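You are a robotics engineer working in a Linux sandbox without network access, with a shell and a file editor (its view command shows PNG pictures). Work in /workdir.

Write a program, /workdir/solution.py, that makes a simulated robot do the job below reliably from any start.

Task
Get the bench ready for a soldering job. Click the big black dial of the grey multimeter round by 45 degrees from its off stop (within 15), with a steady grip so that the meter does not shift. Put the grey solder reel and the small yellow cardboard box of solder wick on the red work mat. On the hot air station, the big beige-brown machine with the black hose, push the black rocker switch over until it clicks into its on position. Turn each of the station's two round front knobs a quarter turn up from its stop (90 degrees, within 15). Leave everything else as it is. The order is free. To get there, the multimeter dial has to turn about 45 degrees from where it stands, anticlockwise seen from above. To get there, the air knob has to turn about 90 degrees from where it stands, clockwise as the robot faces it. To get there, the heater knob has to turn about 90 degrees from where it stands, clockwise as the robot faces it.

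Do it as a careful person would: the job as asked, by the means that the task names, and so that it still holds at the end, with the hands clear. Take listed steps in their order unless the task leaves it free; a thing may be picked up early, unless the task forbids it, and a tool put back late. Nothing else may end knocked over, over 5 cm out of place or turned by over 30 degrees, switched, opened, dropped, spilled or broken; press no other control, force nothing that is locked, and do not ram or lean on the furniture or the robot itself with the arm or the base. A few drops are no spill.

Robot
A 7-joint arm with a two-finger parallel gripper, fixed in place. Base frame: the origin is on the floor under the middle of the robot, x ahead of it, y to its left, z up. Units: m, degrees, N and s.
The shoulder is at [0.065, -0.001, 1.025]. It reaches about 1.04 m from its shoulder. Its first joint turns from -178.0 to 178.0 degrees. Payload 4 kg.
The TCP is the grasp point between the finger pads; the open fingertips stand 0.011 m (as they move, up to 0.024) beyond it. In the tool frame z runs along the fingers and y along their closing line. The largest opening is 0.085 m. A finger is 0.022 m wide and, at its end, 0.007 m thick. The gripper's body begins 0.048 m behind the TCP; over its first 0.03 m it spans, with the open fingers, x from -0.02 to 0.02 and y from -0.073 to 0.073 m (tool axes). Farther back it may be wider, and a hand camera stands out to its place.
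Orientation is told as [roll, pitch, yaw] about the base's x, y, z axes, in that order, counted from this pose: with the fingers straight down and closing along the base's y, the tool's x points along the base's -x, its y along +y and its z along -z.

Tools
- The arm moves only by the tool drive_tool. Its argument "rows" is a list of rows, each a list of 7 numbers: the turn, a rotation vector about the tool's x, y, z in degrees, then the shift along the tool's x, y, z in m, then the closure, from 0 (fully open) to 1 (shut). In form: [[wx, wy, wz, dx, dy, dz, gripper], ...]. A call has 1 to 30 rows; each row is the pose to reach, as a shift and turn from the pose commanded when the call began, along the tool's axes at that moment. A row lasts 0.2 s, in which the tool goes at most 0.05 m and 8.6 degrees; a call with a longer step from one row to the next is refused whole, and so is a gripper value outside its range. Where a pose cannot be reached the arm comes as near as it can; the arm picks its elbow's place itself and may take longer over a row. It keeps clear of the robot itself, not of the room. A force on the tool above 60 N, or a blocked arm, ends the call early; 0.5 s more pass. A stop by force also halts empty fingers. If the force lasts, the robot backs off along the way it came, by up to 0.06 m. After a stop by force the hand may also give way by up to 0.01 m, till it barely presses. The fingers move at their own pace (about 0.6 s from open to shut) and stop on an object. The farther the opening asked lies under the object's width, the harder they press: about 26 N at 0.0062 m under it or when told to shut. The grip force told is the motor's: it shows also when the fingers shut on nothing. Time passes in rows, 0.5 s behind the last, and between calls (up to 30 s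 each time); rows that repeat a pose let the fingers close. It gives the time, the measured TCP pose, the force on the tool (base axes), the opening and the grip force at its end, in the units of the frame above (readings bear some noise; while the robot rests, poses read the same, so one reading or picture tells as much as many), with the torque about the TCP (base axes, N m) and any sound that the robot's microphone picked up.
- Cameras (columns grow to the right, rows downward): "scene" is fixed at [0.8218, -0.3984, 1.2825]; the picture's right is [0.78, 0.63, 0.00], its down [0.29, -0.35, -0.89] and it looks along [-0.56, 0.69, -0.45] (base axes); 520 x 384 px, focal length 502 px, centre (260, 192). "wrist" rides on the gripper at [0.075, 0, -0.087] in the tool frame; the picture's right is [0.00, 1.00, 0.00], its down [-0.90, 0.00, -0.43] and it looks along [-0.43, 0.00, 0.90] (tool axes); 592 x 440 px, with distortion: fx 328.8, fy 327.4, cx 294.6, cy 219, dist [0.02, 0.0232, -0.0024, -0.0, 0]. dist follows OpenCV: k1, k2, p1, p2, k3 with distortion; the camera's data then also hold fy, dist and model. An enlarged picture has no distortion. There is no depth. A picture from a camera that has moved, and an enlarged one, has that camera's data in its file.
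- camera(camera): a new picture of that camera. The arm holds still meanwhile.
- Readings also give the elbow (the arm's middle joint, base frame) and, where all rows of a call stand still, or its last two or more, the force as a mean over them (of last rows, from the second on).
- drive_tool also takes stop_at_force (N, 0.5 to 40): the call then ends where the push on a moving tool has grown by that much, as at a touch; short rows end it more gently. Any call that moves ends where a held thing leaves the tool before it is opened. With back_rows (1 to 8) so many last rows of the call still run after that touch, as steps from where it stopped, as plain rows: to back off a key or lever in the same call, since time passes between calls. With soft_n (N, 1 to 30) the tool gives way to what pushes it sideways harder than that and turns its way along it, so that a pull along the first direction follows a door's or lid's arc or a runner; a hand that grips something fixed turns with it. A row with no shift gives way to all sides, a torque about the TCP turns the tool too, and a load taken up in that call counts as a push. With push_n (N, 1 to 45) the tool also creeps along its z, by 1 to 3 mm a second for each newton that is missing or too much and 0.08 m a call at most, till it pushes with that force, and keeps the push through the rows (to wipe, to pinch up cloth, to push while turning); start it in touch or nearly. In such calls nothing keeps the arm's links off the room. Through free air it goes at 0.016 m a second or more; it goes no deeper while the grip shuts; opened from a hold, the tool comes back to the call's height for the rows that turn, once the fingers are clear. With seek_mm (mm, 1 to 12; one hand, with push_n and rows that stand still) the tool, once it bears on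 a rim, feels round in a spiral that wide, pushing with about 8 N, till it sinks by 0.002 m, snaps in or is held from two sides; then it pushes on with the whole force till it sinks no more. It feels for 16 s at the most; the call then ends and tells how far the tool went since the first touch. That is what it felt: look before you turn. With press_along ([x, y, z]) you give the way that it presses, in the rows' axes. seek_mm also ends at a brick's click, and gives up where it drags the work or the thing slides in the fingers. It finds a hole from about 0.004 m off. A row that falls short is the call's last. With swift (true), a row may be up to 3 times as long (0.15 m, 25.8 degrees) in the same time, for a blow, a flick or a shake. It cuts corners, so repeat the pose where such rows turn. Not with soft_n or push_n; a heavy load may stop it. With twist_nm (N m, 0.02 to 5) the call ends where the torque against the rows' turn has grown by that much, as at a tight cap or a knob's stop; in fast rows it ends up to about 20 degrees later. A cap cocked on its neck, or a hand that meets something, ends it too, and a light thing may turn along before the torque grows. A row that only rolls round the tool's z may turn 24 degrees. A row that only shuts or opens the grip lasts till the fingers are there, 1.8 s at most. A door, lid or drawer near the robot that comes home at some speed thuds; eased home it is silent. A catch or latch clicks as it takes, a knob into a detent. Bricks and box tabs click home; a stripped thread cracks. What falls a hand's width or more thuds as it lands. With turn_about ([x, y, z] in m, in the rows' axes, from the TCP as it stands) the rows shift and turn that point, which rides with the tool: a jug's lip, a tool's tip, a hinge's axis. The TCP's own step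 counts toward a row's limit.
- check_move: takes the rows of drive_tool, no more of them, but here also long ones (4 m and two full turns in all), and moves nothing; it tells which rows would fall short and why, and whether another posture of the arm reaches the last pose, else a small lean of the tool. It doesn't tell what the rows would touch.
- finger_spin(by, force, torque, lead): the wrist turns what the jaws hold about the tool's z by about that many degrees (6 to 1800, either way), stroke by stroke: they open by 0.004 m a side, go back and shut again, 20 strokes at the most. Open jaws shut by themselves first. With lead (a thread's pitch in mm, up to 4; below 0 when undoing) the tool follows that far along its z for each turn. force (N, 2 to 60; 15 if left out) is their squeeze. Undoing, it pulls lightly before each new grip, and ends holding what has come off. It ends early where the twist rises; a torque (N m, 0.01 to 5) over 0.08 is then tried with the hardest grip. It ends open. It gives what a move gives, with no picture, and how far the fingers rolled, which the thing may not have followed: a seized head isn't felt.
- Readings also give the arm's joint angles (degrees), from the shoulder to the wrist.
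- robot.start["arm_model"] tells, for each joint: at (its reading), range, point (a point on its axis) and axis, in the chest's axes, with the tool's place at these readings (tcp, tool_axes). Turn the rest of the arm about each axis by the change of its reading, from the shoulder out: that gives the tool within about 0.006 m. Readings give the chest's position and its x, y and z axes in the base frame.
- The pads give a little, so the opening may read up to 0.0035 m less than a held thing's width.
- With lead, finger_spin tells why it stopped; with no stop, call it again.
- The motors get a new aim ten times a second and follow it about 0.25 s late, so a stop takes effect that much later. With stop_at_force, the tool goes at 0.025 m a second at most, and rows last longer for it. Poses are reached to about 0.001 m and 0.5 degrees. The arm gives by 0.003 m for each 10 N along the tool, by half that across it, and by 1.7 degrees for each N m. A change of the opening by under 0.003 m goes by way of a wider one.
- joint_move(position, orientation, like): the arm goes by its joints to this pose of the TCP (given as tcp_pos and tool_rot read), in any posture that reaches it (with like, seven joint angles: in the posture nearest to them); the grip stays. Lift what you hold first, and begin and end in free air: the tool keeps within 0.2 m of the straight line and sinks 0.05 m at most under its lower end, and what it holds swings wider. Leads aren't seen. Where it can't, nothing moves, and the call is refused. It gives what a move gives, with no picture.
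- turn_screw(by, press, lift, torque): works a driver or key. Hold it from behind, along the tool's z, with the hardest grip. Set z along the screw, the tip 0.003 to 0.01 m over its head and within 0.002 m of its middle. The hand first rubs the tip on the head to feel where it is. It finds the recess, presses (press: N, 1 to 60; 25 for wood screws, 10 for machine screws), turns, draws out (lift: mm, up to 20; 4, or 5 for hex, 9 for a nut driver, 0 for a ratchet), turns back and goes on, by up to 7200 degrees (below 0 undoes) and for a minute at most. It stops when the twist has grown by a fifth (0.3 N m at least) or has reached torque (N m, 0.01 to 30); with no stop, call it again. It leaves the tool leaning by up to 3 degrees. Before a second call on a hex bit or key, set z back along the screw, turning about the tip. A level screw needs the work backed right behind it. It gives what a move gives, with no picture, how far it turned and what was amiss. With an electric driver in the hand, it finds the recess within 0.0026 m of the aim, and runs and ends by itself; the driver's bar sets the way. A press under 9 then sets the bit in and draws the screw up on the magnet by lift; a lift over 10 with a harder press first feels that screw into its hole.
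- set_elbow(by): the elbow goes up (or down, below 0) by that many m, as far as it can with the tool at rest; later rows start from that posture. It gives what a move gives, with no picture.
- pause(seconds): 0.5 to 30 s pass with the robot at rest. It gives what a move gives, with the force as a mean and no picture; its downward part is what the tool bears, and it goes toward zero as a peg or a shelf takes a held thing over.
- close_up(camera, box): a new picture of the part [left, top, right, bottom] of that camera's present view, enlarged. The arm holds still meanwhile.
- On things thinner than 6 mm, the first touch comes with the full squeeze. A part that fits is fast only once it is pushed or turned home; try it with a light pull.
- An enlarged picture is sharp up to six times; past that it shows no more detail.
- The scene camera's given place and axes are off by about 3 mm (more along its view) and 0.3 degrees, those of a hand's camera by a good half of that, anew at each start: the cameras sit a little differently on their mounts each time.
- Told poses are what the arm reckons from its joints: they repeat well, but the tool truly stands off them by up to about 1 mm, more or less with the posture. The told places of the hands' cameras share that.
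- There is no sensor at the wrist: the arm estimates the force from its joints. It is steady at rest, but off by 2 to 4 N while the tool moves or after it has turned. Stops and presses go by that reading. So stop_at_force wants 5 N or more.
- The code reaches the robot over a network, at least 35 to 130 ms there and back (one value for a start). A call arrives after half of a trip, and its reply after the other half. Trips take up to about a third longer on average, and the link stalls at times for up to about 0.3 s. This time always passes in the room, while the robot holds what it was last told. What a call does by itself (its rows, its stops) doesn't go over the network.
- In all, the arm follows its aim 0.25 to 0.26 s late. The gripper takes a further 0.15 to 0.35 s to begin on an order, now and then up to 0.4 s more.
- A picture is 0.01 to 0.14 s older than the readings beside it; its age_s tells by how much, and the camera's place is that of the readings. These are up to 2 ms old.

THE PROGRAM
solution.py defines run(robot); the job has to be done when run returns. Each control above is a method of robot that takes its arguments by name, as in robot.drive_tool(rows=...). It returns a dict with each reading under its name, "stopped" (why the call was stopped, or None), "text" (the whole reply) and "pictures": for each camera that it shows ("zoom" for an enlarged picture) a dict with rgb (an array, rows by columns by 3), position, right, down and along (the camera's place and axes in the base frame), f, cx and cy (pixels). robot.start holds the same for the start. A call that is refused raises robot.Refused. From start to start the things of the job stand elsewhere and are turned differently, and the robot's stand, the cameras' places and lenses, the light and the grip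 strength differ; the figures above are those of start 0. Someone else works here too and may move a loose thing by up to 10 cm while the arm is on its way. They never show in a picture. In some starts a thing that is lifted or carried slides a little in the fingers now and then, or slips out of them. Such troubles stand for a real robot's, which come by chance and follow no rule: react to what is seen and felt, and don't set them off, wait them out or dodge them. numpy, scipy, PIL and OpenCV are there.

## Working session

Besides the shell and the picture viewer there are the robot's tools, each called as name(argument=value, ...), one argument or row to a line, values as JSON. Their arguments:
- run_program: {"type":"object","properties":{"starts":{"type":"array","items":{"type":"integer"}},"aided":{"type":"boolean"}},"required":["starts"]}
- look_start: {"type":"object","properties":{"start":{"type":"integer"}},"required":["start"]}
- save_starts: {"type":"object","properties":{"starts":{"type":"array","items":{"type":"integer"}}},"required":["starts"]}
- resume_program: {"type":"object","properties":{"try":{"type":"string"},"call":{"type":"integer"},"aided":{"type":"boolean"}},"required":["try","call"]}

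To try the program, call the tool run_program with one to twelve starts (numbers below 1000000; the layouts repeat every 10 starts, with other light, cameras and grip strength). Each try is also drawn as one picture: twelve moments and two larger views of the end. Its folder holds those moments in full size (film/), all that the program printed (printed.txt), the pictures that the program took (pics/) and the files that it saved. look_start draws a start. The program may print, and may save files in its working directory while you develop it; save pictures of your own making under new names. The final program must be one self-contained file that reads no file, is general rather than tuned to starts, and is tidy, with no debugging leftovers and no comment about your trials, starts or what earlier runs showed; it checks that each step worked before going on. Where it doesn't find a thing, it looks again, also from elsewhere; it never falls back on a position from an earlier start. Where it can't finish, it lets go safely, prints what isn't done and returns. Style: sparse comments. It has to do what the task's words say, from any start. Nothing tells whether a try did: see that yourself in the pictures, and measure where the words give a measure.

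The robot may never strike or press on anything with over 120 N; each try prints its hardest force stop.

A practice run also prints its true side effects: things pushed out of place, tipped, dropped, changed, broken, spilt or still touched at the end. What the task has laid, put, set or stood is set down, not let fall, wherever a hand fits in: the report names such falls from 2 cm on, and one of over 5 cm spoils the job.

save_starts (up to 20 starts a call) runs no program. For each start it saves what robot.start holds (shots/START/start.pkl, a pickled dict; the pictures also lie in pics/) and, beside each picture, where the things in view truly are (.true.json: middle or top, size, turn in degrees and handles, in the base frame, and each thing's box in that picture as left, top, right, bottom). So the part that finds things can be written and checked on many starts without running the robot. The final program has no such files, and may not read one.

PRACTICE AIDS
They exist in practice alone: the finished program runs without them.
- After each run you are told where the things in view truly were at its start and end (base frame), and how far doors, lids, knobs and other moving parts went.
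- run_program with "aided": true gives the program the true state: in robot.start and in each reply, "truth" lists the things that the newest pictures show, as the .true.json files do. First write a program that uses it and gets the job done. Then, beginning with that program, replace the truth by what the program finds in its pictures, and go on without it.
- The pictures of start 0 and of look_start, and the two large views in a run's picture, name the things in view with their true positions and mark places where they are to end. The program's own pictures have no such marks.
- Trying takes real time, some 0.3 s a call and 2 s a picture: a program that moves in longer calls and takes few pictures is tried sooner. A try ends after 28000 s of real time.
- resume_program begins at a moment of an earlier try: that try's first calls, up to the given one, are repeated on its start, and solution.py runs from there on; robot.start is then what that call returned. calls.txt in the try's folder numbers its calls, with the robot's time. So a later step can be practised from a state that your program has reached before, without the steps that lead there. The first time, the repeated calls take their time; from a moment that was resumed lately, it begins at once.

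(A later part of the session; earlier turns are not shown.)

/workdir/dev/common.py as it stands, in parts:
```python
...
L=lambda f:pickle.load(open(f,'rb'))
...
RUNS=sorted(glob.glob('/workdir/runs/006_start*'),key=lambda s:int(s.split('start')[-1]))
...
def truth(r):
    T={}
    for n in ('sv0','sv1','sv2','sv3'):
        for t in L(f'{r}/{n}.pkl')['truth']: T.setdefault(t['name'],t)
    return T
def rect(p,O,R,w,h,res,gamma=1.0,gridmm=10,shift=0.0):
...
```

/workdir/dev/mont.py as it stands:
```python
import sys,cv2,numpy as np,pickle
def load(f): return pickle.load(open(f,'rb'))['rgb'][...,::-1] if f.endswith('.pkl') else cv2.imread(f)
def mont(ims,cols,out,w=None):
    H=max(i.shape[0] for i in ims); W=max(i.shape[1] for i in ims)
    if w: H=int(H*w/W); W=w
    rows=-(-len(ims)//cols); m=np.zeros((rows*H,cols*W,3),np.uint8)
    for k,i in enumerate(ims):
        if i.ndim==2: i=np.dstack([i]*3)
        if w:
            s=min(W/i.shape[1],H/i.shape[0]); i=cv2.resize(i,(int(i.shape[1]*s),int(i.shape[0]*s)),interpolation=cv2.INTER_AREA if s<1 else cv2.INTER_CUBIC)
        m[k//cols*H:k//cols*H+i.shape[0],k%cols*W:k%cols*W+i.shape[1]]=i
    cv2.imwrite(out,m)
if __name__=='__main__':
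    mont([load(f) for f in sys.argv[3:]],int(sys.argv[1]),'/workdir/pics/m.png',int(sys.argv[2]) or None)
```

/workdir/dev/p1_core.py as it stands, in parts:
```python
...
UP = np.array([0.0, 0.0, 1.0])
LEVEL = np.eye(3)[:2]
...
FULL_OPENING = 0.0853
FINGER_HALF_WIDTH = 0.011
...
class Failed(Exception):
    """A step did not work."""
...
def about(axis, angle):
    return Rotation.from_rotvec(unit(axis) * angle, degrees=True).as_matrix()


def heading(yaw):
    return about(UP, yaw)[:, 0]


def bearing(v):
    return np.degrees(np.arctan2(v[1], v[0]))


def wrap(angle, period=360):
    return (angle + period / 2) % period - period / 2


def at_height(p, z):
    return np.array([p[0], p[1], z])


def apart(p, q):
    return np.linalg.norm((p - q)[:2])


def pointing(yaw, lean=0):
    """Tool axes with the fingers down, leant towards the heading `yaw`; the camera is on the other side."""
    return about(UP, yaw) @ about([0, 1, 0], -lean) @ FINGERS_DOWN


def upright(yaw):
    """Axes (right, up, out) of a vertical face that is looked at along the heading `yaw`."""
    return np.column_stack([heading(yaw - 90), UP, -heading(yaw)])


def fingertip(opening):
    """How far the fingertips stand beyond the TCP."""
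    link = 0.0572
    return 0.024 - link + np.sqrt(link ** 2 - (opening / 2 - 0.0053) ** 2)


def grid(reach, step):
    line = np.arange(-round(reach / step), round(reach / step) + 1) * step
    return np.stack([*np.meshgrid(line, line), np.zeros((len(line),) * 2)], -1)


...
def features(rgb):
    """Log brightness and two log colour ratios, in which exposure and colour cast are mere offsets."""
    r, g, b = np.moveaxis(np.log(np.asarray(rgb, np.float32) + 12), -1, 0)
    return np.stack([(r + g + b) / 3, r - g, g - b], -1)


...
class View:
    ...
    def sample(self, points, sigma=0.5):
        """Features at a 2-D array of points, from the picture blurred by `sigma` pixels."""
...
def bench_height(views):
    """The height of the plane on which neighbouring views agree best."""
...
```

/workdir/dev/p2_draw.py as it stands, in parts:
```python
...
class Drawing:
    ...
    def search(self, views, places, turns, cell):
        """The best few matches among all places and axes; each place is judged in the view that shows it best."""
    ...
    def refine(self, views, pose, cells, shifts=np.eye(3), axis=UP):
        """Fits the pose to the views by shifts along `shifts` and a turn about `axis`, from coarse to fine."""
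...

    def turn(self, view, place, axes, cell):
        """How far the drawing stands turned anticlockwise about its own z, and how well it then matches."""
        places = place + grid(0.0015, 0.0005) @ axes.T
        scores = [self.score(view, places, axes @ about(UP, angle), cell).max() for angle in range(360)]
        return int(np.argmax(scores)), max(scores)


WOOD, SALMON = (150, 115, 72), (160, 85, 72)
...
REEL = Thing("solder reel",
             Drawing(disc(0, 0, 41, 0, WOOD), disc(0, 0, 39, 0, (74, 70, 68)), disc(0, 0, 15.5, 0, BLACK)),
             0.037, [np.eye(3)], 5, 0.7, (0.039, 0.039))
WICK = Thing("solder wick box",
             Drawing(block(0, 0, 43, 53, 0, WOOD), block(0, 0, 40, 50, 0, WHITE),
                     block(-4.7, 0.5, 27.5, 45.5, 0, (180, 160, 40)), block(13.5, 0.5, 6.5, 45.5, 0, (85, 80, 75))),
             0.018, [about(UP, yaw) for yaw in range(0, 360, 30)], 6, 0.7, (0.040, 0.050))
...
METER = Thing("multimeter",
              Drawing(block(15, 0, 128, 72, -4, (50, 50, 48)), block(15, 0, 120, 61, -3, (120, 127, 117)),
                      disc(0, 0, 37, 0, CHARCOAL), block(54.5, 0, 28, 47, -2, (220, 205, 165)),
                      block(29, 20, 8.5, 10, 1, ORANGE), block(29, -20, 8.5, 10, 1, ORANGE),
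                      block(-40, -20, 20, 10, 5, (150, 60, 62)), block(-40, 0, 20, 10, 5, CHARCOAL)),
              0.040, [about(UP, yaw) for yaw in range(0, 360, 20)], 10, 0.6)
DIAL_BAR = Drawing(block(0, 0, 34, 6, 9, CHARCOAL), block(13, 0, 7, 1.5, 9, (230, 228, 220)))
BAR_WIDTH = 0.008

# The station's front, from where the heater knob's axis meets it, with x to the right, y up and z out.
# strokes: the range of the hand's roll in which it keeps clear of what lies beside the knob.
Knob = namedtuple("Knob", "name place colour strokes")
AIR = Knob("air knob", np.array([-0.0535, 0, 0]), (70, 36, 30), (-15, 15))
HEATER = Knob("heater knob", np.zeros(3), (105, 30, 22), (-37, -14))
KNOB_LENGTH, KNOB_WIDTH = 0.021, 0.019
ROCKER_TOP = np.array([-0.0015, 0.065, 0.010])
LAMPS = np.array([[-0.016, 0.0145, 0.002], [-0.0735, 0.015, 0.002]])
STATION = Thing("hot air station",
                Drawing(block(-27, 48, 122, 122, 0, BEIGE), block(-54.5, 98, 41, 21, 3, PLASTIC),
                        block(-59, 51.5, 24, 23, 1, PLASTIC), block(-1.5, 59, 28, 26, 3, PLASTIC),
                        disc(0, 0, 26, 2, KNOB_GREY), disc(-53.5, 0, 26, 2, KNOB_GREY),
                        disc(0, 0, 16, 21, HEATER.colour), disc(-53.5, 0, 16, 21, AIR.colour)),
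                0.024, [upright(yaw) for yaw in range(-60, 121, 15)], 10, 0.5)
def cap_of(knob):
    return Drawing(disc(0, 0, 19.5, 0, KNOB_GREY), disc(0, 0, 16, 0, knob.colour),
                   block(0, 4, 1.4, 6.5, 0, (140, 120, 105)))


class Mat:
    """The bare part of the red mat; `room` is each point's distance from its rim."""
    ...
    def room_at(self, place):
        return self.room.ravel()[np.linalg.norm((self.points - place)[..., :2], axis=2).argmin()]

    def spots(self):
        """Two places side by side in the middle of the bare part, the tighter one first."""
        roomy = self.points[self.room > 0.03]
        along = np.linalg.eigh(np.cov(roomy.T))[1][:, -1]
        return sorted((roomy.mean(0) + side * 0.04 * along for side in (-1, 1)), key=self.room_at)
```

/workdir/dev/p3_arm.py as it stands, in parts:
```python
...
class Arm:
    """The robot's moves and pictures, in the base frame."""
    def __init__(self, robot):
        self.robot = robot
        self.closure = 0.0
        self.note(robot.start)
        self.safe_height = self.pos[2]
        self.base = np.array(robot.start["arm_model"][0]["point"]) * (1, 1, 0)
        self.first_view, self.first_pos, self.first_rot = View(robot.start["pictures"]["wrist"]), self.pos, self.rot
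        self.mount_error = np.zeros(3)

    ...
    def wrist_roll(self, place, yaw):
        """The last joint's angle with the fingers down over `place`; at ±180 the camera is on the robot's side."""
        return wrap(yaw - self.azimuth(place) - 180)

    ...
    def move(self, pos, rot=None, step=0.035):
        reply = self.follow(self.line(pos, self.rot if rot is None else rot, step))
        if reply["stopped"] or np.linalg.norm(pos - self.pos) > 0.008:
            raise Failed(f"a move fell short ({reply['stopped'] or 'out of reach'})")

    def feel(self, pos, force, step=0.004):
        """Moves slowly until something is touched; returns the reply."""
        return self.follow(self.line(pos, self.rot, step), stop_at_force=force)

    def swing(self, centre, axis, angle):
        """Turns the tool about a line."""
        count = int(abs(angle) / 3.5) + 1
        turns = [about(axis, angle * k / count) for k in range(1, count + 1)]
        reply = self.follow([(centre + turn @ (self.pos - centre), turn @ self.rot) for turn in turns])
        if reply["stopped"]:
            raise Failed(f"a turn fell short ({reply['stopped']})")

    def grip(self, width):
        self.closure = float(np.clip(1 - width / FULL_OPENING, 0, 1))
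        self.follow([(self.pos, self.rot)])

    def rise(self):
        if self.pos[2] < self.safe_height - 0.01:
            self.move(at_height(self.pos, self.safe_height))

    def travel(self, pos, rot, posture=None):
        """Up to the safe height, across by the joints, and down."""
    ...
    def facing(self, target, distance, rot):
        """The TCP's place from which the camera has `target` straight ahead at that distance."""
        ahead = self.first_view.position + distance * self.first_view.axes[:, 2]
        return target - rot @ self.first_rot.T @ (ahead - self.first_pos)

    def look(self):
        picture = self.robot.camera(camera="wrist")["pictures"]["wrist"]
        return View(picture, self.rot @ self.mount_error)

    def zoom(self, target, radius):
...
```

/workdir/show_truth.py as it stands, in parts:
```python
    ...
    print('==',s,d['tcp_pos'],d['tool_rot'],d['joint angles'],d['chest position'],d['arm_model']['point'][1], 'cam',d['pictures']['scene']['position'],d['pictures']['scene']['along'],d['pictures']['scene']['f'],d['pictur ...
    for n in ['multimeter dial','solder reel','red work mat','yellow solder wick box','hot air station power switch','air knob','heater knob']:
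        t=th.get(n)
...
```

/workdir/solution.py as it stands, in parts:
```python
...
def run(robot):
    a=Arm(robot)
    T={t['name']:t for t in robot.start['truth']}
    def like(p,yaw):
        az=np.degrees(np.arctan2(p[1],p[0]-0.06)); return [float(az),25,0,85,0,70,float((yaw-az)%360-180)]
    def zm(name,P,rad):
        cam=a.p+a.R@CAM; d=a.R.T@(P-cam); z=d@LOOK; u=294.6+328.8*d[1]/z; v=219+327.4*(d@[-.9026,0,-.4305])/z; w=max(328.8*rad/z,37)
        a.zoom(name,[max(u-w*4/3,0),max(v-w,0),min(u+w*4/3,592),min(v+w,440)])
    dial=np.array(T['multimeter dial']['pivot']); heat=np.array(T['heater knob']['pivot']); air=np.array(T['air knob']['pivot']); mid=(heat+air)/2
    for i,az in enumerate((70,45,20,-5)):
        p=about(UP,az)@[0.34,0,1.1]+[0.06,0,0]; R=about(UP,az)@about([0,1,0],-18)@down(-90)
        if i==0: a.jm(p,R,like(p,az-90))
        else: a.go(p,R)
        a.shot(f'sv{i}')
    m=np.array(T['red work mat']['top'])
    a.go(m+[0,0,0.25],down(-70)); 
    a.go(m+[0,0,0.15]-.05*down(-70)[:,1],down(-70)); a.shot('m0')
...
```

```bash
cd /workdir/dev && python3 - <<'E'
s=open('p3_arm.py').read()
s=s.replace('''        self.safe_height = self.pos[2]
        self.base = np.array(robot.start["arm_model"][0]["point"]) * (1, 1, 0)
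''','''        self.base = np.add(robot.start["chest position"], robot.start["arm_model"]["point"][1])
        self.base[1] = robot.start["chest position"][1]
        self.safe_height = self.base[2] + 0.075
''').replace('''        self.base = np.add(robot.start["chest position"], robot.start["arm_model"]["point"][1])
        self.base[1] = robot.start["chest position"][1]
        self.safe_height = self.base[2] + 0.075
''','''        self.base = np.add(robot.start["chest position"], robot.start["arm_model"]["point"][0])
        self.safe_height = robot.start["chest position"][2] + 0.075
''')
open('p3_arm.py','w').write(s)
E
cat > p4_job.py <<'E'


# ---------------------------------------------------------------- the job

DIAL_TURN, KNOB_TURN = 45, 90
KNOB_STOP = 120
SWEEPS = [(0.34, 18, range(85, -20, -17)), (0.40, 12, range(111, -50, -17)), (0.28, 26, range(128, -70, -17))]


class Job:
    def __init__(self, robot):
        self.arm = Arm(robot)
        self.troubles = (Failed, robot.Refused)
        self.views, self.bench, self.mat, self.panel = [], None, None, None
        self.guesses = {}
        self.placed = set()

    def attempt(self, step, *args, tries=3):
        """Runs a step until it works; between tries the hand lets go and draws back."""
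        for _ in range(tries):
            try:
                step(*args)
                return True
            except self.troubles as trouble:
                print(f"{step.__name__}: {trouble}")
                self.draw_back()
        return False

    def draw_back(self):
        arm = self.arm
        try:
            if arm.pos[2] < arm.safe_height - 0.05:
                if arm.closure == 1:
                    arm.grip(arm.opening + 0.01)
                arm.move(arm.pos - 0.05 * arm.rot[:, 2], step=0.01)
            arm.rise()
            arm.grip(FULL_OPENING)
        except self.troubles as trouble:
            print(f"drawing back: {trouble}")

    # -- finding things

    def survey(self, radius, lean, azimuths):
        """Sweeps the camera round the robot, high over the bench."""
        arm, self.views = self.arm, []
        arm.grip(FULL_OPENING)
        for azimuth in azimuths:
            go = arm.move if self.views else arm.travel
            go(at_height(arm.base + radius * heading(azimuth), arm.safe_height),
               pointing(azimuth, lean) @ about(UP, 90))
            self.views.append(arm.look())

    def guess(self, thing):
        places = grid(0.9, 0.005) + (self.bench + thing.height) * UP
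        found = thing.drawing.search(self.views, places, thing.turns, thing.cell)
        self.guesses[thing.name] = [pose for pose in found[:3] if pose.score > 0.75 * thing.least]

    def get_bearings(self):
        for sweep in SWEEPS:
            self.survey(*sweep)
            self.bench = bench_height(self.views)
            mat = Mat(self.views, self.bench)
            if mat.room.max() > 0.045:
                self.mat = mat
                break
        for thing in (REEL, WICK, METER, STATION):
            self.guess(thing)

    def calibrate(self):
        """Finds how the camera sits on the hand: each finger in turn is pictured against the bare mat."""
        if self.mat is None:
            raise Failed("no mat in sight")
        arm, views = self.arm, []
        rot = pointing(arm.azimuth(self.mat.middle) - 30)
        for go, side in ((arm.travel, -1), (arm.move, 1)):
            go(self.mat.middle - rot @ (-0.08, side * 0.085, 0.08), rot)
            views.append(arm.look())
        left, right = views
        half = left.image.shape[1] // 2
        right.image[:, :half] = left.image[:, :half]
        error, strength = mount_error(right, arm.pos, arm.rot)
        if strength < 0.15 or np.linalg.norm(error) > 0.009:
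            raise Failed("the fingers' outline is unclear")
        arm.mount_error = arm.mount_error + error

    def overlook(self, thing, guess):
        """Looks for the thing round a guess from the safe height; gives its pose, or None, and the view."""
        arm = self.arm
        if thing is STATION:
            rot = pointing(bearing(-guess.axes[:, 2]), 25)
            # The elbow swings out sideways, which keeps the wrist off its limit.
            posture = [arm.azimuth(guess.place) - 20, 30, -40, 95, 50, 40, 130]
            arm.travel(at_height(arm.facing(guess.place, 0.5, rot), arm.safe_height), rot, posture)
        else:
            arm.travel(at_height(guess.place, arm.safe_height), pointing(arm.azimuth(guess.place) - 30))
        view = arm.zoom(guess.place, 0.15)
        places = at_height(guess.place, self.bench + thing.height) + grid(0.12, 0.004)
        found = [thing.drawing.refine([view], pose, [thing.cell / 3], LEVEL)
                 for pose in thing.drawing.search([view], places, thing.turns, thing.cell)]
        best = max(found, key=lambda pose: pose.score, default=None)
        return (best if best and best.score > thing.least else None), view

    def find(self, thing):
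        """Confirms the thing where it was last seen, or else sweeps the bench again."""
        for sweep in [None, *SWEEPS]:
            if sweep:
                self.survey(*sweep)
                self.guess(thing)
            for guess in self.guesses[thing.name]:
                pose, view = self.overlook(thing, guess)
                if pose:
                    self.guesses[thing.name] = [pose]
                    return pose, view
        raise Failed(f"the {thing.name} is nowhere to be seen")

    def still_there(self, thing, pose, tolerance):
        """The thing's pose from a near look, or None if it has left `pose`."""
        view = self.arm.zoom(pose.place, 0.045)
        near = thing.drawing.refine([view], pose, (thing.cell, thing.cell / 4))
        turned = len(thing.turns) > 1 and abs(bearing(pose.axes.T @ near.axes[:, 0])) > 8
        gone = apart(near.place, pose.place) > tolerance or abs(near.place[2] - pose.place[2]) > 0.025
        return None if near.score < thing.least or turned or gone else near

    # -- the reel and the wick box

    def neighbour(self, thing):
        other = WICK if thing is REEL else REEL
        seen = self.guesses[other.name]
        return other, seen[0].place if seen else np.full(3, 10.0)

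    def best_grip(self, thing, pose, view):
        """The hand's yaw, and the thing's width there, that leave the open fingers over bare bench."""
        cast = self.mat.colour - features(SALMON)[1:]
        grounds = features([WOOD, SALMON])[:, 1:] + cast
        _, neighbour = self.neighbour(thing)

        def cost(grip):
            yaw, width = grip
            roll = abs(self.arm.wrist_roll(pose.place, yaw))
            pad = grid(0.016, 0.002).reshape(-1, 3) * (1, 0.75, 0) + (0, width / 2 + 0.02, 0)
            feet = at_height(pose.place, self.bench) + np.stack([pad, -pad]) @ about(UP, yaw).T
            strange = np.linalg.norm(view.sample(feet, 1)[..., None, 1:] - grounds, axis=-1).min(-1) > 0.2
            crowded = np.linalg.norm((feet - neighbour)[..., :2], axis=-1) < 0.033
            return strange.mean() + 4 * crowded.mean() + (180 - roll) / 300 + 10 * width + 10 * (roll > 165)

        own = bearing(pose.axes[:, 0])
        turns = range(0, 360, 90 if len(thing.turns) > 1 else 15)
        return min(((own + turn, thing.size[turn % 180 == 0]) for turn in turns), key=cost)

    def pick(self, thing, pose, view):
        """Takes hold of the thing; gives its width in the fingers, or None if it was not where it had been."""
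        arm = self.arm
        yaw, width = self.best_grip(thing, pose, view)
        arm.travel(pose.place + 0.055 * UP, pointing(yaw))
        arm.grip(width + 0.026)
        pose = self.still_there(thing, pose, 0.006)
        if not pose:
            return None
        hold = pose.place + (fingertip(width) - 0.78 * thing.height) * UP
        arm.move(pose.place + 0.032 * UP)
        arm.feel(hold, 8)
        if arm.pos[2] > hold[2] + 0.004 or not self.still_there(thing, pose, 0.005):
            return None
        arm.grip(0)
        return width if abs(arm.opening - width) < 0.005 else None

    def deliver(self, thing, width):
        """Carries the held thing low to a free spot and sets it down; tells whether it got there."""
        arm, start = self.arm, self.arm.pos
        other, neighbour = self.neighbour(thing)
        spot = max(self.mat.spots(), key=lambda place: min(apart(place, neighbour), 0.06))
        passes = min(apart(point, neighbour) for point in np.linspace(start, spot, 30)) < 0.065
        height = start[2] + (other.height + 0.01 if passes else 0.018)
        arrived = False
        try:
            arm.move(at_height(start, height), step=0.01)
            arm.move(at_height(spot, height), about(UP, arm.azimuth(spot) - arm.azimuth(start)) @ arm.rot, 0.02)
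            arrived = True
        except self.troubles as trouble:
            print(f"carrying the {thing.name}: {trouble}")
        arm.grip(0)
        for _ in range(3):
            if arm.opening > width - 0.008 and arm.pos[2] > start[2] + 0.005:
                arm.feel(at_height(arm.pos, start[2] - 0.004), 6, 0.002)
        arrived = arrived and arm.opening > width - 0.008
        arm.grip(width + 0.026)
        self.guesses[thing.name] = [self.guesses[thing.name][0]._replace(place=at_height(arm.pos, self.bench + thing.height))]
        return arrived

    def put_on_mat(self, thing):
        if self.mat is None:
            raise Failed("no mat in sight")
        for _ in range(8):
            pose, view = self.find(thing)
            if thing.name in self.placed and self.mat.room_at(pose.place) > 0.028:
                print(f"the {thing.name} is on the mat")
                return
            self.placed.discard(thing.name)
            width = self.pick(thing, pose, view)
            if width is None:
                print(f"the {thing.name} is not where it was; looking again")
            elif self.deliver(thing, width):
                self.placed.add(thing.name)
            self.draw_back()
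        raise Failed(f"the {thing.name} could not be brought to the mat")

    # -- the multimeter

    def read_dial(self, meter, rot):
        """The meter's pose from two near views, and how far its dial stands from off."""
        arm, views = self.arm, []
        for side in (1, -1):
            arm.move(meter.place + 0.11 * UP + side * 0.04 * rot[:, 1], rot)
            views.append(arm.zoom(meter.place + 0.015 * meter.axes[:, 0], 0.06))
        meter = METER.drawing.refine(views, meter, (8, 4, 1.5))
        angle, score = DIAL_BAR.turn(views, meter.place, meter.axes, 0.5)
        if meter.score < METER.least or score < 0.5:
            raise Failed("the dial cannot be read")
        return meter, wrap(angle)

    def set_dial(self):
        arm = self.arm
        meter, _ = self.find(METER)
        off = bearing(meter.axes[:, 0])

        def ease(yaw):
            roll = arm.wrist_roll(meter.place, yaw)
            return abs(roll) * (-168 < roll < 168 - DIAL_TURN)

        rot = pointing(max(off, off + 180, key=ease))
        arm.travel(meter.place + 0.11 * UP + 0.04 * rot[:, 1], rot)
        for _ in range(4):
            meter, angle = self.read_dial(meter, rot)
            if abs(angle - DIAL_TURN) < 8:
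                print(f"the dial stands {angle:.0f} degrees from off")
                return
            if not -8 < angle < 2 * DIAL_TURN:
                raise Failed(f"the dial reads {angle:.0f} degrees")
            hold = meter.place + (fingertip(BAR_WIDTH) + 0.0015) * UP
            arm.move(hold + 0.03 * UP, about(UP, angle + bearing(meter.axes[:, 0]) - off) @ rot)
            arm.grip(BAR_WIDTH + 0.012)
            arm.feel(hold, 7)
            if arm.pos[2] > hold[2] + 0.004:
                raise Failed("the fingers do not get down beside the dial's bar")
            arm.grip(0)
            if abs(arm.opening - BAR_WIDTH) > 0.004:
                raise Failed("the dial's bar is not in the fingers")
            arm.swing(meter.place, UP, DIAL_TURN - angle)
            arm.grip(BAR_WIDTH + 0.012)
            arm.move(arm.pos + 0.04 * UP, step=0.01)
            arm.grip(FULL_OPENING)
        raise Failed("the dial does not stay at its setting")

    # -- the hot air station

    def on_panel(self, point):
        return self.panel.place + self.panel.axes @ point

    def face_panel(self, side=0):
        rot = pointing(bearing(-self.panel.axes[:, 2]) + side, 40)
        self.arm.move(self.arm.facing(self.on_panel((-0.027, 0.03, 0.015)), 0.25, rot), rot)

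    def approach_station(self):
        """Brings the hand before the station's front, unless it is there, and measures the front's pose."""
        arm = self.arm
        if self.panel and arm.pos[2] < arm.safe_height - 0.05 and apart(arm.pos, self.panel.place) < 0.2:
            return
        self.panel, _ = self.find(STATION)
        views = []
        for side in (-20, 20):
            self.face_panel(side)
            views.append(arm.zoom(self.on_panel((-0.027, 0.045, 0.005)), 0.075))
        self.panel = STATION.drawing.refine(views, self.panel, (8, 4, 1.5))
        if self.panel.score < STATION.least:
            self.panel = None
            raise Failed("the station's front is unclear")

    def read_knob(self, knob):
        """How far the knob stands clockwise from its stop."""
        cap = self.on_panel(knob.place + (0, 0, KNOB_LENGTH))
        self.face_panel()
        self.arm.grip(FULL_OPENING)
        angle, score = cap_of(knob).turn([self.arm.zoom(cap, 0.02)], cap, self.panel.axes, 0.5)
        angle = wrap(KNOB_STOP - angle)
        if score < 0.4 or not -20 < angle < 2 * KNOB_TURN:
            raise Failed(f"the {knob.name} cannot be read")
        return angle

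    def turn_knob(self, knob, angle):
        """Turns it in short strokes, with the hand slanting down to it over what lies before the station."""
        arm, pivot, axis = self.arm, self.on_panel(knob.place), -self.panel.axes[:, 2]
        rot = pointing(bearing(axis), 37)
        tips = self.on_panel(knob.place + (0, -0.002, KNOB_LENGTH - 0.005))
        first = knob.strokes[int(angle < 0)]
        roll = about(axis, first)
        hold, rot = pivot + roll @ (tips - fingertip(KNOB_WIDTH) * rot[:, 2] - pivot), roll @ rot
        count = int(np.ceil((abs(angle) - 5) / np.ptp(knob.strokes)))
        arm.move(hold - 0.06 * rot[:, 2], rot)
        arm.grip(KNOB_WIDTH + 0.009)
        arm.move(hold - 0.022 * rot[:, 2], rot, 0.015)
        arm.feel(hold, 8)
        if np.linalg.norm(arm.pos - hold) > 0.004:
            raise Failed(f"the fingers do not get round the {knob.name}")
        for stroke in range(count):
            if stroke:
                arm.swing(pivot, axis, -angle / count)
                arm.move(hold, rot)
            arm.grip(0)
            if abs(arm.opening - KNOB_WIDTH) > 0.005:
                raise Failed(f"the {knob.name} is not in the fingers")
            arm.swing(pivot, axis, angle / count)
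            arm.grip(KNOB_WIDTH + 0.009)
        arm.move(arm.pos - 0.06 * arm.rot[:, 2], step=0.015)

    def set_knob(self, knob):
        self.approach_station()
        for _ in range(4):
            angle = self.read_knob(knob)
            if abs(angle - KNOB_TURN) < 8:
                print(f"the {knob.name} stands {angle:.0f} degrees from its stop")
                return
            self.turn_knob(knob, KNOB_TURN - angle)
        raise Failed(f"the {knob.name} does not reach its setting")

    def lamps_lit(self):
        self.face_panel()
        self.arm.grip(FULL_OPENING)
        view = self.arm.zoom(self.on_panel(LAMPS.mean(0)), 0.04)

        def brightness(lamp, reach):
            return view.sample(self.on_panel(lamp) + grid(reach, reach / 6) @ self.panel.axes.T, 3)[..., 0]

        return all(brightness(lamp, 0.002).max() - np.median(brightness(lamp, 0.012)) > 0.6 for lamp in LAMPS)

    def switch_on(self):
        arm = self.arm
        self.approach_station()
        inward = -self.panel.axes[:, 2]
        rot = pointing(bearing(inward), 45)
        touch = self.on_panel(ROCKER_TOP) - rot @ (-FINGER_HALF_WIDTH + 0.001, 0, fingertip(0))
        for force in (8, 12, 16, None):
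            if self.lamps_lit():
                print("the station is on")
                return
            if force:
                arm.move(touch - 0.04 * inward, rot)
                arm.grip(0)
                arm.move(touch - 0.01 * inward, rot, 0.01)
                arm.feel(touch + 0.008 * inward, force, 0.001)
                arm.move(touch - 0.04 * inward, rot, 0.01)
        raise Failed("the station's lamps stay dark")


def run(robot):
    job = Job(robot)
    if not job.attempt(job.get_bearings):
        print("NOT DONE: anything; the bench could not be surveyed")
        return
    job.attempt(job.calibrate, tries=2)
    steps = {"solder reel on the mat": (job.put_on_mat, REEL),
             "solder wick box on the mat": (job.put_on_mat, WICK),
             "multimeter dial": (job.set_dial,),
             "air knob": (job.set_knob, AIR),
             "heater knob": (job.set_knob, HEATER),
             "power switch": (job.switch_on,)}
    done = {name: job.attempt(*step) for name, step in steps.items()}
    job.draw_back()
    # The loose things may have been moved meanwhile.
    for name, step in list(steps.items())[:2]:
        done[name] = job.attempt(*step, tries=1)
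    missing = [name for name in done if not done[name]]
    print("NOT DONE: " + ", ".join(missing) if missing else "all done")
E
python3 - <<'E'
s=open('/workdir/dev/p2_draw.py').read()
s=s.replace('''    def turn(self, view, place, axes, cell):''','''    def turn(self, views, place, axes, cell):''').replace('''        scores = [self.score(view, places, axes @ about(UP, angle), cell).max() for angle in range(360)]
''','''        scores = [np.mean([self.score(view, places, axes @ about(UP, angle), cell).max() for view in views])
                  for angle in range(360)]
''')
open('/workdir/dev/p2_draw.py','w').write(s)
E
cat > debug.py <<'E'


import pickle as _pk
_LOG=[]
def _wrap(cls,name,show):
    f=getattr(cls,name)
    def g(self,*a,**k):
        r=f(self,*a,**k); show(self,r,*a); return r
    g.__name__=name; setattr(cls,name,g)
def _log(*a): _LOG.append(' '.join(str(x) for x in a))
def _p(p): return None if p is None else f'{np.round(p.place,4)} yaw {bearing(p.axes[:,0]):.1f} s {p.score:.2f}'
_wrap(Arm,'note',lambda s,r,*a:_log('   ',r['t'],r['tcp_pos'],r['tool_rot'],'J',r['joint angles'],'F',r['contact_force'],'w',r['opening'],(r['stopped'] or '')[:90],[l for l in r['text'].split('\n') if 'heard' in l] or ''))
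_wrap(Job,'guess',lambda s,r,t:_log('guess',t.name,[_p(p) for p in s.guesses[t.name]],'bench',s.bench))
_wrap(Job,'overlook',lambda s,r,t,g:_log('overlook',t.name,_p(r[0])))
_wrap(Job,'still_there',lambda s,r,t,p,tol:_log('still',t.name,_p(r)))
_wrap(Job,'best_grip',lambda s,r,*a:_log('grip',r))
_wrap(Job,'read_dial',lambda s,r,*a:_log('dial',_p(r[0]),r[1]))
_wrap(Job,'read_knob',lambda s,r,k:_log('knob',k.name,r))
_wrap(Job,'approach_station',lambda s,r:_log('panel',_p(s.panel)))
_wrap(Job,'lamps_lit',lambda s,r:_log('lamps',r))
_wrap(Drawing,'turn',lambda s,r,*a:_log('turn',r))
_me=mount_error
def mount_error(*a):
    r=_me(*a); _log('mount',np.round(r[0]*1000,1),r[1]); return r
_VIEWS=[]
def _keep(s,r,*a):
    import sys
    f=sys._getframe(2); _VIEWS.append(dict(by=f.f_code.co_name,thing=getattr(f.f_locals.get('thing') or f.f_locals.get('knob'),'name',None),pic=r.picture,shift=s.rot@s.mount_error,pos=s.pos,rot=s.rot)); _log('view',len(_VIEWS)-1,f.f_code.co_name)
_wrap(View,'__init__',lambda s,r,p,*a:setattr(s,'picture',p))
_wrap(Arm,'look',_keep); _wrap(Arm,'zoom',_keep)
_run=run
def run(robot):
    try: _run(robot)
    finally:
        open('log.txt','w').write('\n'.join(_LOG)+'\n'); _pk.dump(dict(views=_VIEWS,truth=robot.start.get('truth')),open('views.pkl','wb'))
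E
cat > build.sh <<'E'
#!/bin/bash
cd /workdir/dev; cat p1_core.py p2_draw.py p3_arm.py p4_job.py > ../solution.py
[ "$1" = final ] || cat debug.py >> ../solution.py
python3 -c "import ast;ast.parse(open('/workdir/solution.py').read())"
E
chmod +x build.sh; ./build.sh; python3 - <<'E'
import sys; sys.path.insert(0,'/workdir/dev')
from common import *
az=40
print(np.round(about(UP,az)@about([0,1,0],-18)@pointing(-90)-pointing(az,18)@about(UP,90),3))
E
```

```text
[[0. 0. 0.]
 [0. 0. 0.]
 [0. 0. 0.]]
```

run_program(
  starts=[0,1],
)

```text
start 0: the program ran to its end; ended at 366 s after 227 calls; force stops 0; side effects: none; picture: runs/007_start0/film.png
truly, at the start (base frame, m): multimeter dial middle [0.577, 0.047, 0.801], turned to 0.0 degrees (shut 0.0, open 225.0); solder reel middle [0.19, 0.438, 0.778], turned -17.0 degrees; red work mat top [0.396, 0.242, 0.762], turned -45.0 degrees; yellow solder wick box middle [0.303, 0.424, 0.769], turned 94.0 degrees; hot air station power switch middle [0.443, 0.586, 0.843], turned to -11.0 degrees (shut -11.0, open 11.0); air knob middle [0.402, 0.617, 0.784], turned to 0.0 degrees (shut 0.0, open 240.0); heater knob middle [0.443, 0.582, 0.784], turned to 0.0 degrees (shut 0.0, open 240.0); steel shim middle [0.275, 0.512, 0.761], turned -44.0 degrees; black USB plug middle [0.288, 0.519, 0.765], turned 100.0 degrees; old grey cable middle [0.255, 0.549, 0.763]; cut-off black phone plug middle [0.26, 0.561, 0.763], turned -28.0 degrees; black spares box middle [0.337, 0.501, 0.768], turned -85.0 degrees; heat tape roll middle [0.308, 0.536, 0.766], turned -45.0 degrees; short black cable middle [0.289, 0.586, 0.762]; hot air hose middle [0.217, 0.606, 0.751]; hot air gun middle [0.305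, 0.707, 0.885], turned -131.0 degrees
truly, at the end (base frame, m): multimeter dial middle [0.575, 0.048, 0.801], turned to 45.3 degrees (shut 0.0, open 225.0); solder reel middle [0.403, 0.223, 0.78], turned -57.0 degrees; red work mat top [0.396, 0.242, 0.762], turned -45.0 degrees; yellow solder wick box middle [0.365, 0.293, 0.771], turned 78.0 degrees; hot air station power switch middle [0.444, 0.586, 0.844], turned to 10.9 degrees (shut -11.0, open 11.0); air knob middle [0.403, 0.617, 0.784], turned to 92.6 degrees (shut 0.0, open 240.0); heater knob middle [0.443, 0.582, 0.784], turned to 93.3 degrees (shut 0.0, open 240.0); dark blue phone middle [0.632, 0.22, 0.903], turned -75.0 degrees; red rubber work mat middle [0.427, 0.265, 0.761], turned -45.0 degrees; white phone battery middle [0.518, 0.327, 0.782], turned -119.0 degrees; red hook probe middle [0.471, 0.374, 0.768], turned -55.0 degrees; blue-grey rag middle [0.5, 0.213, 0.775], its own corners [[0.433, 0.263, 0.774], [0.517, 0.137, 0.778], [0.576, 0.162, 0.769], [0.468, 0.294, 0.77]], 86% lying open; battery connector middle [0.543, 0.367, 0.788], turned to 40.0 degrees (shut 0.0, open 70.0); looped white cable middle [0.522, 0.231, 0.771]; red tape liner middle [0.446, 0.424, 0.762], turned -114.0 degrees; cut-off black USB plug middle [0.471, 0.433, 0.768], turned 134.0 degrees
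truly, parts that move: multimeter dial turns from 0 (shut) to 225 (open) degrees: 0 at the start, 0 to 45.3 on the way, 45.3 at the end; hot air station power switch turns from -11 (shut) to 11 (open) degrees: -11 at the start, -11 to 10.9 on the way, 10.9 at the end; air knob turns from 0 (shut) to 240 (open) degrees: 0 at the start, 0 to 92.6 on the way, 92.6 at the end; heater knob turns from 0 (shut) to 240 (open) degrees: 0 at the start, 0 to 93.3 on the way, 93.3 at the end; multimeter hold button slides from 0 (shut) to 2 (open) mm: -0 at the start, -0 to -0 on the way, -0 at the end; multimeter light button slides from 0 (shut) to 2 (open) mm: -0 at the start, -0 to -0 on the way, -0 at the end; left mouse button turns from 0 (shut) to 1 (open) degrees: -0 at the start, -0 to -0 on the way, -0 at the end; right mouse button turns from 0 (shut) to 1 (open) degrees: -0 at the start, -0 to -0 on the way, -0 at the end
the solder reel is on the mat
the solder wick box is on the mat
the dial stands 45 degrees from off
the air knob stands 87 degrees from its stop
the heater knob stands 96 degrees from its stop
switch_on: the station's lamps stay dark
the station is on
the solder reel is on the mat
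the solder wick box is on the mat
all done

start 1: the program ran to its end; ended at 227 s after 104 calls; force stops 0; side effects: none; picture: runs/007_start1/film.png
truly, at the start (base frame, m): multimeter dial middle [0.683, 0.011, 0.801], turned to 0.0 degrees (shut 0.0, open 225.0); solder reel middle [0.347, 0.452, 0.778], turned -48.0 degrees; red work mat top [0.502, 0.206, 0.762], turned -45.0 degrees; yellow solder wick box middle [0.321, 0.361, 0.769], turned 9.0 degrees; hot air station power switch middle [0.549, 0.551, 0.843], turned to -11.0 degrees (shut -11.0, open 11.0); air knob middle [0.508, 0.582, 0.784], turned to 0.0 degrees (shut 0.0, open 240.0); heater knob middle [0.549, 0.547, 0.784], turned to 0.0 degrees (shut 0.0, open 240.0)
truly, at the end (base frame, m): multimeter dial middle [0.681, 0.012, 0.801], turned to 45.2 degrees (shut 0.0, open 225.0); solder reel middle [0.508, 0.188, 0.78], turned -88.0 degrees; red work mat top [0.502, 0.206, 0.762], turned -45.0 degrees; yellow solder wick box middle [0.47, 0.257, 0.771], turned -14.0 degrees; hot air station power switch middle [0.549, 0.551, 0.843], turned to -11.0 degrees (shut -11.0, open 11.0); air knob middle [0.508, 0.582, 0.784], turned to 0.0 degrees (shut 0.0, open 240.0); heater knob middle [0.549, 0.547, 0.784], turned to 0.0 degrees (shut 0.0, open 240.0); dark blue phone power button middle [0.756, 0.15, 0.921], slid to -0.0 (shut 0.0, open 0.001); dark blue phone middle [0.738, 0.185, 0.903], turned -75.0 degrees; multimeter light button middle [0.716, 0.017, 0.799], slid to -0.0 (shut 0.0, open 0.002); multimeter hold button middle [0.689, 0.047, 0.799], slid to -0.0 (shut 0.0, open 0.002); left mouse button middle [0.725, -0.031, 0.786], turned to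 -0.0 degrees (shut 0.0, open 1.0); right mouse button middle [0.742, -0.046, 0.786], turned to -0.0 degrees (shut 0.0, open 1.0); mouse wheel middle [0.736, -0.035, 0.782], turned to 0.0 degrees (shut 0.0, open 360.0); multimeter middle [0.686, 0.017, 0.787], turned -49.0 degrees; black test lead middle [0.618, -0.034, 0.787]
truly, parts that move: multimeter dial turns from 0 (shut) to 225 (open) degrees: 0 at the start, 0 to 45.2 on the way, 45.2 at the end; hot air station power switch turns from -11 (shut) to 11 (open) degrees: -11 at the start, -11 to -11 on the way, -11 at the end; air knob turns from 0 (shut) to 240 (open) degrees: 0 at the start, 0 to 0 on the way, 0 at the end; heater knob turns from 0 (shut) to 240 (open) degrees: 0 at the start, 0 to 0 on the way, 0 at the end; multimeter hold button slides from 0 (shut) to 2 (open) mm: -0 at the start, -0 to -0 on the way, -0 at the end; multimeter light button slides from 0 (shut) to 2 (open) mm: -0 at the start, -0 to -0 on the way, -0 at the end; left mouse button turns from 0 (shut) to 1 (open) degrees: -0 at the start, -0 to -0 on the way, -0 at the end; right mouse button turns from 0 (shut) to 1 (open) degrees: -0 at the start, -0 to -0 on the way, -0 at the end
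the solder reel is on the mat
the solder wick box is on the mat
the dial stands 46 degrees from off
set_knob: a move fell short (out of reach)
drawing back: a move fell short (out of reach)
set_knob: a move fell short (out of reach)
drawing back: a move fell short (out of reach)
set_knob: a move fell short (out of reach)
drawing back: a move fell short (out of reach)
set_knob: a move fell short (out of reach)
drawing back: a move fell short (out of reach)
set_knob: a move fell short (out of reach)
drawing back: a move fell short (out of reach)
set_knob: a move fell short (out of reach)
drawing back: a move fell short (out of reach)
switch_on: a move fell short (out of reach)
drawing back: a move fell short (out of reach)
switch_on: a move fell short (out of reach)
drawing back: a move fell short (out of reach)
switch_on: a move fell short (out of reach)
drawing back: a move fell short (out of reach)
drawing back: a move fell short (out of reach)
put_on_mat: a move fell short (out of reach)
drawing back: a move fell short (out of reach)
put_on_mat: a move fell short (out of reach)
drawing back: a move fell short (out of reach)
NOT DONE: solder reel on the mat, solder wick box on the mat, air knob, heater knob, power switch
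```

```bash
cd /workdir && grep -v "^    " runs/007_start0/log.txt | grep -v "^view" | cut -c1-230; echo; grep -n "" runs/007_start1/log.txt | sed -n '/dial \[/,$p' | tail -n +12 | cut -c1-200 | head -24
```

```text
guess solder reel ['[0.1887 0.4381 0.799 ] yaw 2.9 s 0.93', '[0.7125 0.1181 0.799 ] yaw 7.2 s 0.60', '[0.444  0.4232 0.799 ] yaw -8.6 s 0.56'] bench 0.7620000000000002
guess solder wick box ['[0.3005 0.4243 0.78  ] yaw 93.7 s 0.87', '[0.7699 0.3599 0.78  ] yaw -77.7 s 0.75', '[0.8842 0.0946 0.78  ] yaw -61.1 s 0.58'] bench 0.7620000000000002
guess multimeter ['[0.5757 0.0491 0.802 ] yaw 40.2 s 0.86', '[0.4547 0.5007 0.802 ] yaw -36.2 s 0.56', '[0.4849 0.5204 0.802 ] yaw -82.8 s 0.49'] bench 0.7620000000000002
guess hot air station ['[0.4458 0.5892 0.786 ] yaw -36.3 s 0.60', '[0.3282 0.1941 0.786 ] yaw -45.0 s 0.59', '[0.3637 0.1587 0.786 ] yaw -45.1 s 0.59'] bench 0.7620000000000002
mount [ 2.  -1.4 -2.4] 0.5790945291519165
overlook solder reel [0.1873 0.4365 0.799 ] yaw 9.0 s 0.90
grip (np.float64(53.997002589246826), 0.039)
still solder reel [0.1882 0.4356 0.7987] yaw 8.7 s 0.95
still solder reel [0.1886 0.4361 0.7966] yaw 21.9 s 0.93
overlook solder reel [0.4003 0.2237 0.799 ] yaw 7.3 s 0.83
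overlook solder wick box [0.3002 0.423  0.78  ] yaw 94.3 s 0.96
grip (np.float64(364.253284529485), 0.04)
still solder wick box [0.302  0.4235 0.7748] yaw 94.2 s 0.92
still solder wick box [0.3023 0.4234 0.7759] yaw 93.6 s 0.83
overlook solder wick box [0.3625 0.2935 0.78  ] yaw 77.9 s 0.94
overlook multimeter [0.5744 0.0493 0.802 ] yaw 39.7 s 0.84
turn (2, np.float32(0.73365057))
dial [0.5746 0.0462 0.8017] yaw 39.0 s 0.79 2.0
turn (45, np.float32(0.7461649))
dial [0.5723 0.0472 0.8022] yaw 39.9 s 0.76 45.0
overlook hot air station [0.4441 0.5854 0.786 ] yaw -38.3 s 0.72
panel [0.4495 0.5917 0.78  ] yaw -38.6 s 0.66
turn (122, np.float32(0.7086862))
knob air knob -2.0
turn (33, np.float32(0.7120244))
knob air knob 87.0
panel [0.4495 0.5917 0.78  ] yaw -38.6 s 0.66
turn (130, np.float32(0.73630863))
knob heater knob -10.0
turn (43, np.float32(0.7007051))
knob heater knob 77.0
turn (24, np.float32(0.69318))
knob heater knob 96.0
panel [0.4495 0.5917 0.78  ] yaw -38.6 s 0.66
lamps False
lamps False
lamps False
lamps False
overlook hot air station [0.4447 0.5854 0.786 ] yaw -38.2 s 0.72
panel [0.4505 0.5921 0.78  ] yaw -38.6 s 0.66
lamps False
lamps False
lamps False
lamps True
overlook solder reel [0.4002 0.2234 0.799 ] yaw 1.9 s 0.83
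overlook solder wick box [0.3624 0.2932 0.78  ] yaw 77.9 s 0.93

99:    203.8 [0.7063, -0.021, 0.9093] [-0.1, -0.3, 39.8] J [3.2, 53.2, 14.6, 48.1, -12.0, 79.6, -132.4] F [-1.0, -1.0, -1.3] w 0.0853  
100:view 21 read_dial
101:turn (46, np.float32(0.71316683))
102:dial [0.6785 0.011  0.8012] yaw 40.4 s 0.73 46.0
103:    207.9 [0.7063, -0.0207, 1.0698] [-0.4, -0.3, 39.8] J [-1.6, 60.0, 15.5, 2.3, -15.2, 117.3, -137.9] F [-0.4, -1.2, -0.1] w 0.0853  
104:    208.9 [0.7047, -0.0205, 1.0726] [-0.4, -0.4, 39.8] J [-1.7, 60.0, 15.4, 1.6, -15.2, 117.9, -138.0] F [-0.6, -0.5, -0.3] w 0.0853  
105:    210.2 [0.7025, -0.0201, 1.0814] [-0.5, -0.9, 39.8] J [-1.7, 59.1, 15.3, 1.8, -15.3, 118.1, -138.0] F [-1.1, -0.6, -0.2] w 0.0853  
106:    211.1 [0.7025, -0.0202, 1.0814] [-0.5, -0.9, 39.8] J [-1.7, 59.1, 15.3, 1.8, -15.3, 118.1, -138.0] F [-1.0, -0.7, -0.1] w 0.0853  
107:    211.9 [0.7025, -0.0202, 1.0813] [-0.5, -0.9, 39.8] J [-1.7, 59.1, 15.3, 1.8, -15.3, 118.1, -138.0] F [-1.1, -0.7, 0.0] w 0.0853  
108:    212.7 [0.7025, -0.0202, 1.0813] [-0.5, -0.9, 39.8] J [-1.7, 59.1, 15.3, 1.8, -15.3, 118.1, -138.0] F [-1.2, -0.8, 0.0] w 0.0853  
109:    213.5 [0.7025, -0.0202, 1.0813] [-0.5, -0.9, 39.8] J [-1.7, 59.1, 15.3, 1.8, -15.3, 118.1, -138.0] F [-1.1, -1.0, 0.0] w 0.0853  
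110:    214.3 [0.7025, -0.0202, 1.0813] [-0.5, -0.9, 39.8] J [-1.7, 59.1, 15.3, 1.8, -15.3, 118.1, -138.0] F [-1.1, -0.9, -0.1] w 0.0853  
111:    215.1 [0.7025, -0.0202, 1.0813] [-0.5, -0.9, 39.8] J [-1.7, 59.1, 15.3, 1.8, -15.3, 118.1, -138.0] F [-1.1, -0.8, 0.1] w 0.0853  
112:    215.9 [0.7025, -0.0202, 1.0813] [-0.5, -0.9, 39.8] J [-1.7, 59.1, 15.3, 1.8, -15.3, 118.1, -138.0] F [-1.1, -0.9, 0.0] w 0.0853  
113:    216.8 [0.7025, -0.0202, 1.0813] [-0.5, -0.9, 39.8] J [-1.7, 59.1, 15.3, 1.8, -15.3, 118.1, -138.0] F [-1.1, -0.8, -0.1] w 0.0853  
114:    217.6 [0.7025, -0.0202, 1.0813] [-0.5, -0.9, 39.8] J [-1.7, 59.1, 15.3, 1.8, -15.3, 118.1, -138.0] F [-1.0, -0.9, -0.1] w 0.0853  
115:    218.4 [0.7025, -0.0202, 1.0813] [-0.5, -0.9, 39.8] J [-1.7, 59.1, 15.3, 1.8, -15.3, 118.1, -138.0] F [-1.0, -0.8, 0.0] w 0.0853  
116:    219.2 [0.7025, -0.0202, 1.0813] [-0.5, -0.9, 39.8] J [-1.7, 59.1, 15.3, 1.8, -15.3, 118.1, -138.0] F [-1.0, -0.7, 0.0] w 0.0853  
117:    220.1 [0.7025, -0.0202, 1.0813] [-0.5, -0.9, 39.8] J [-1.7, 59.1, 15.3, 1.8, -15.3, 118.1, -138.0] F [-0.9, -0.9, 0.1] w 0.0853  
118:    220.9 [0.7025, -0.0202, 1.0813] [-0.5, -0.9, 39.8] J [-1.7, 59.1, 15.3, 1.8, -15.3, 118.1, -138.0] F [-1.0, -0.7, 0.0] w 0.0853  
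119:    221.7 [0.7025, -0.0202, 1.0813] [-0.5, -0.9, 39.8] J [-1.7, 59.1, 15.3, 1.8, -15.3, 118.1, -138.0] F [-1.1, -0.6, 0.0] w 0.0853  
120:    222.5 [0.7025, -0.0202, 1.0813] [-0.5, -0.9, 39.8] J [-1.7, 59.1, 15.3, 1.8, -15.3, 118.1, -138.0] F [-1.0, -0.8, 0.0] w 0.0853  
121:    223.3 [0.7025, -0.0202, 1.0813] [-0.5, -0.9, 39.8] J [-1.7, 59.1, 15.3, 1.8, -15.3, 118.1, -138.0] F [-1.0, -0.7, 0.0] w 0.0853  
122:    224.2 [0.7025, -0.0202, 1.0813] [-0.5, -0.9, 39.8] J [-1.7, 59.1, 15.3, 1.8, -15.3, 118.1, -138.0] F [-1.2, -0.5, 0.0] w 0.0853  
```

View /workdir/runs/007_start0/film.png

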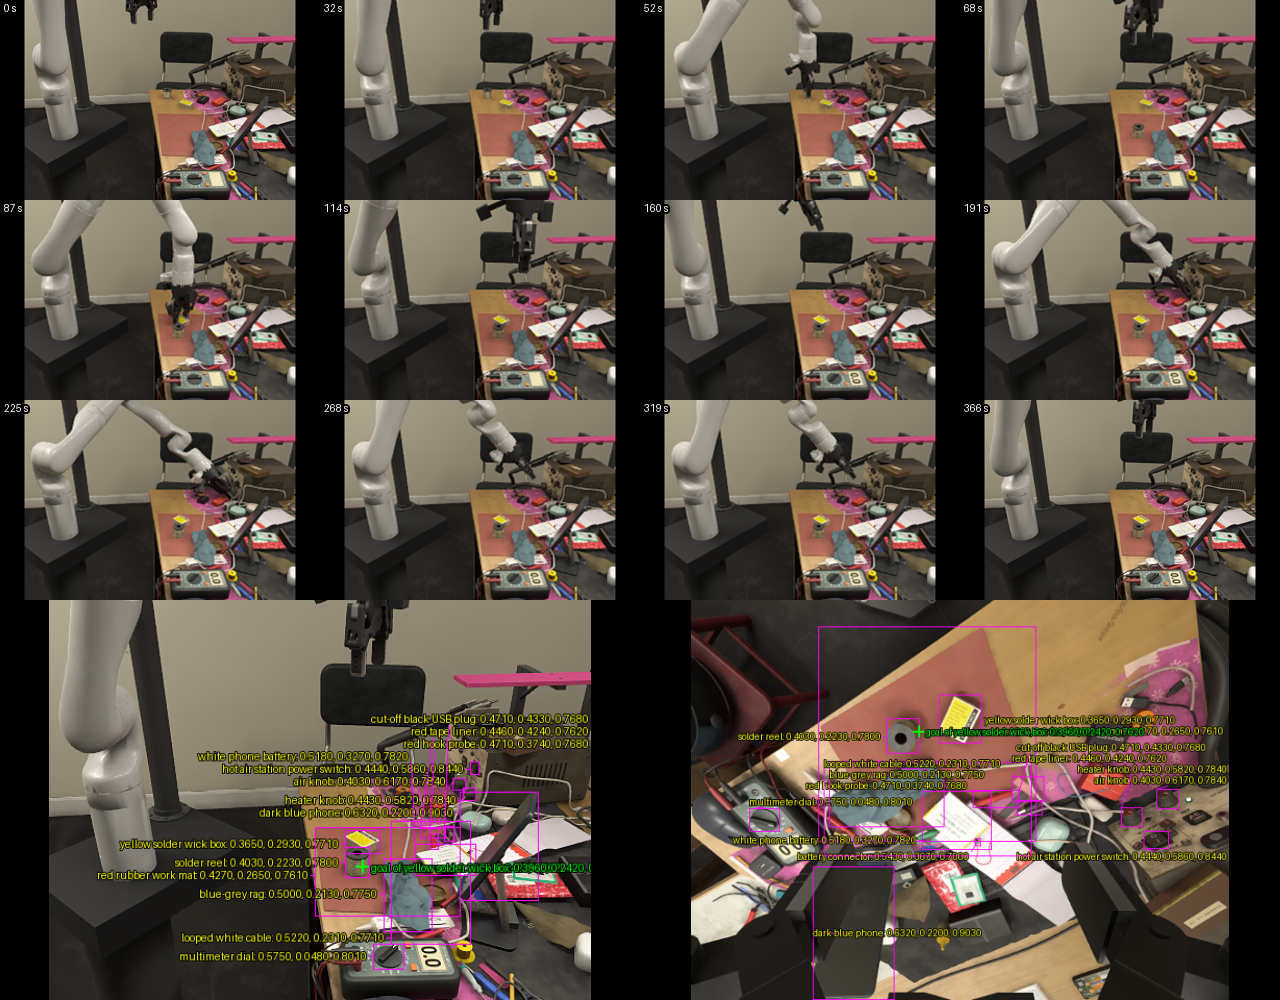

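```bash
cd /workdir/dev && cat > t8.py <<'E'
from common import *
r=RUNS[11]; T=truth(r); h=np.array(T['heater knob']['pivot']); Q=upright(48.6)
ims=[rect(L(f'{r}/{n}.pkl'),h+Q@[-.03,.04,0],Q,.14,.16,2.2e-4,.6) for n in('st1','st2','st0')]
mont(ims,3,'/workdir/pics/m.png')
E
python3 t8.py
```

```text
(no output)
```

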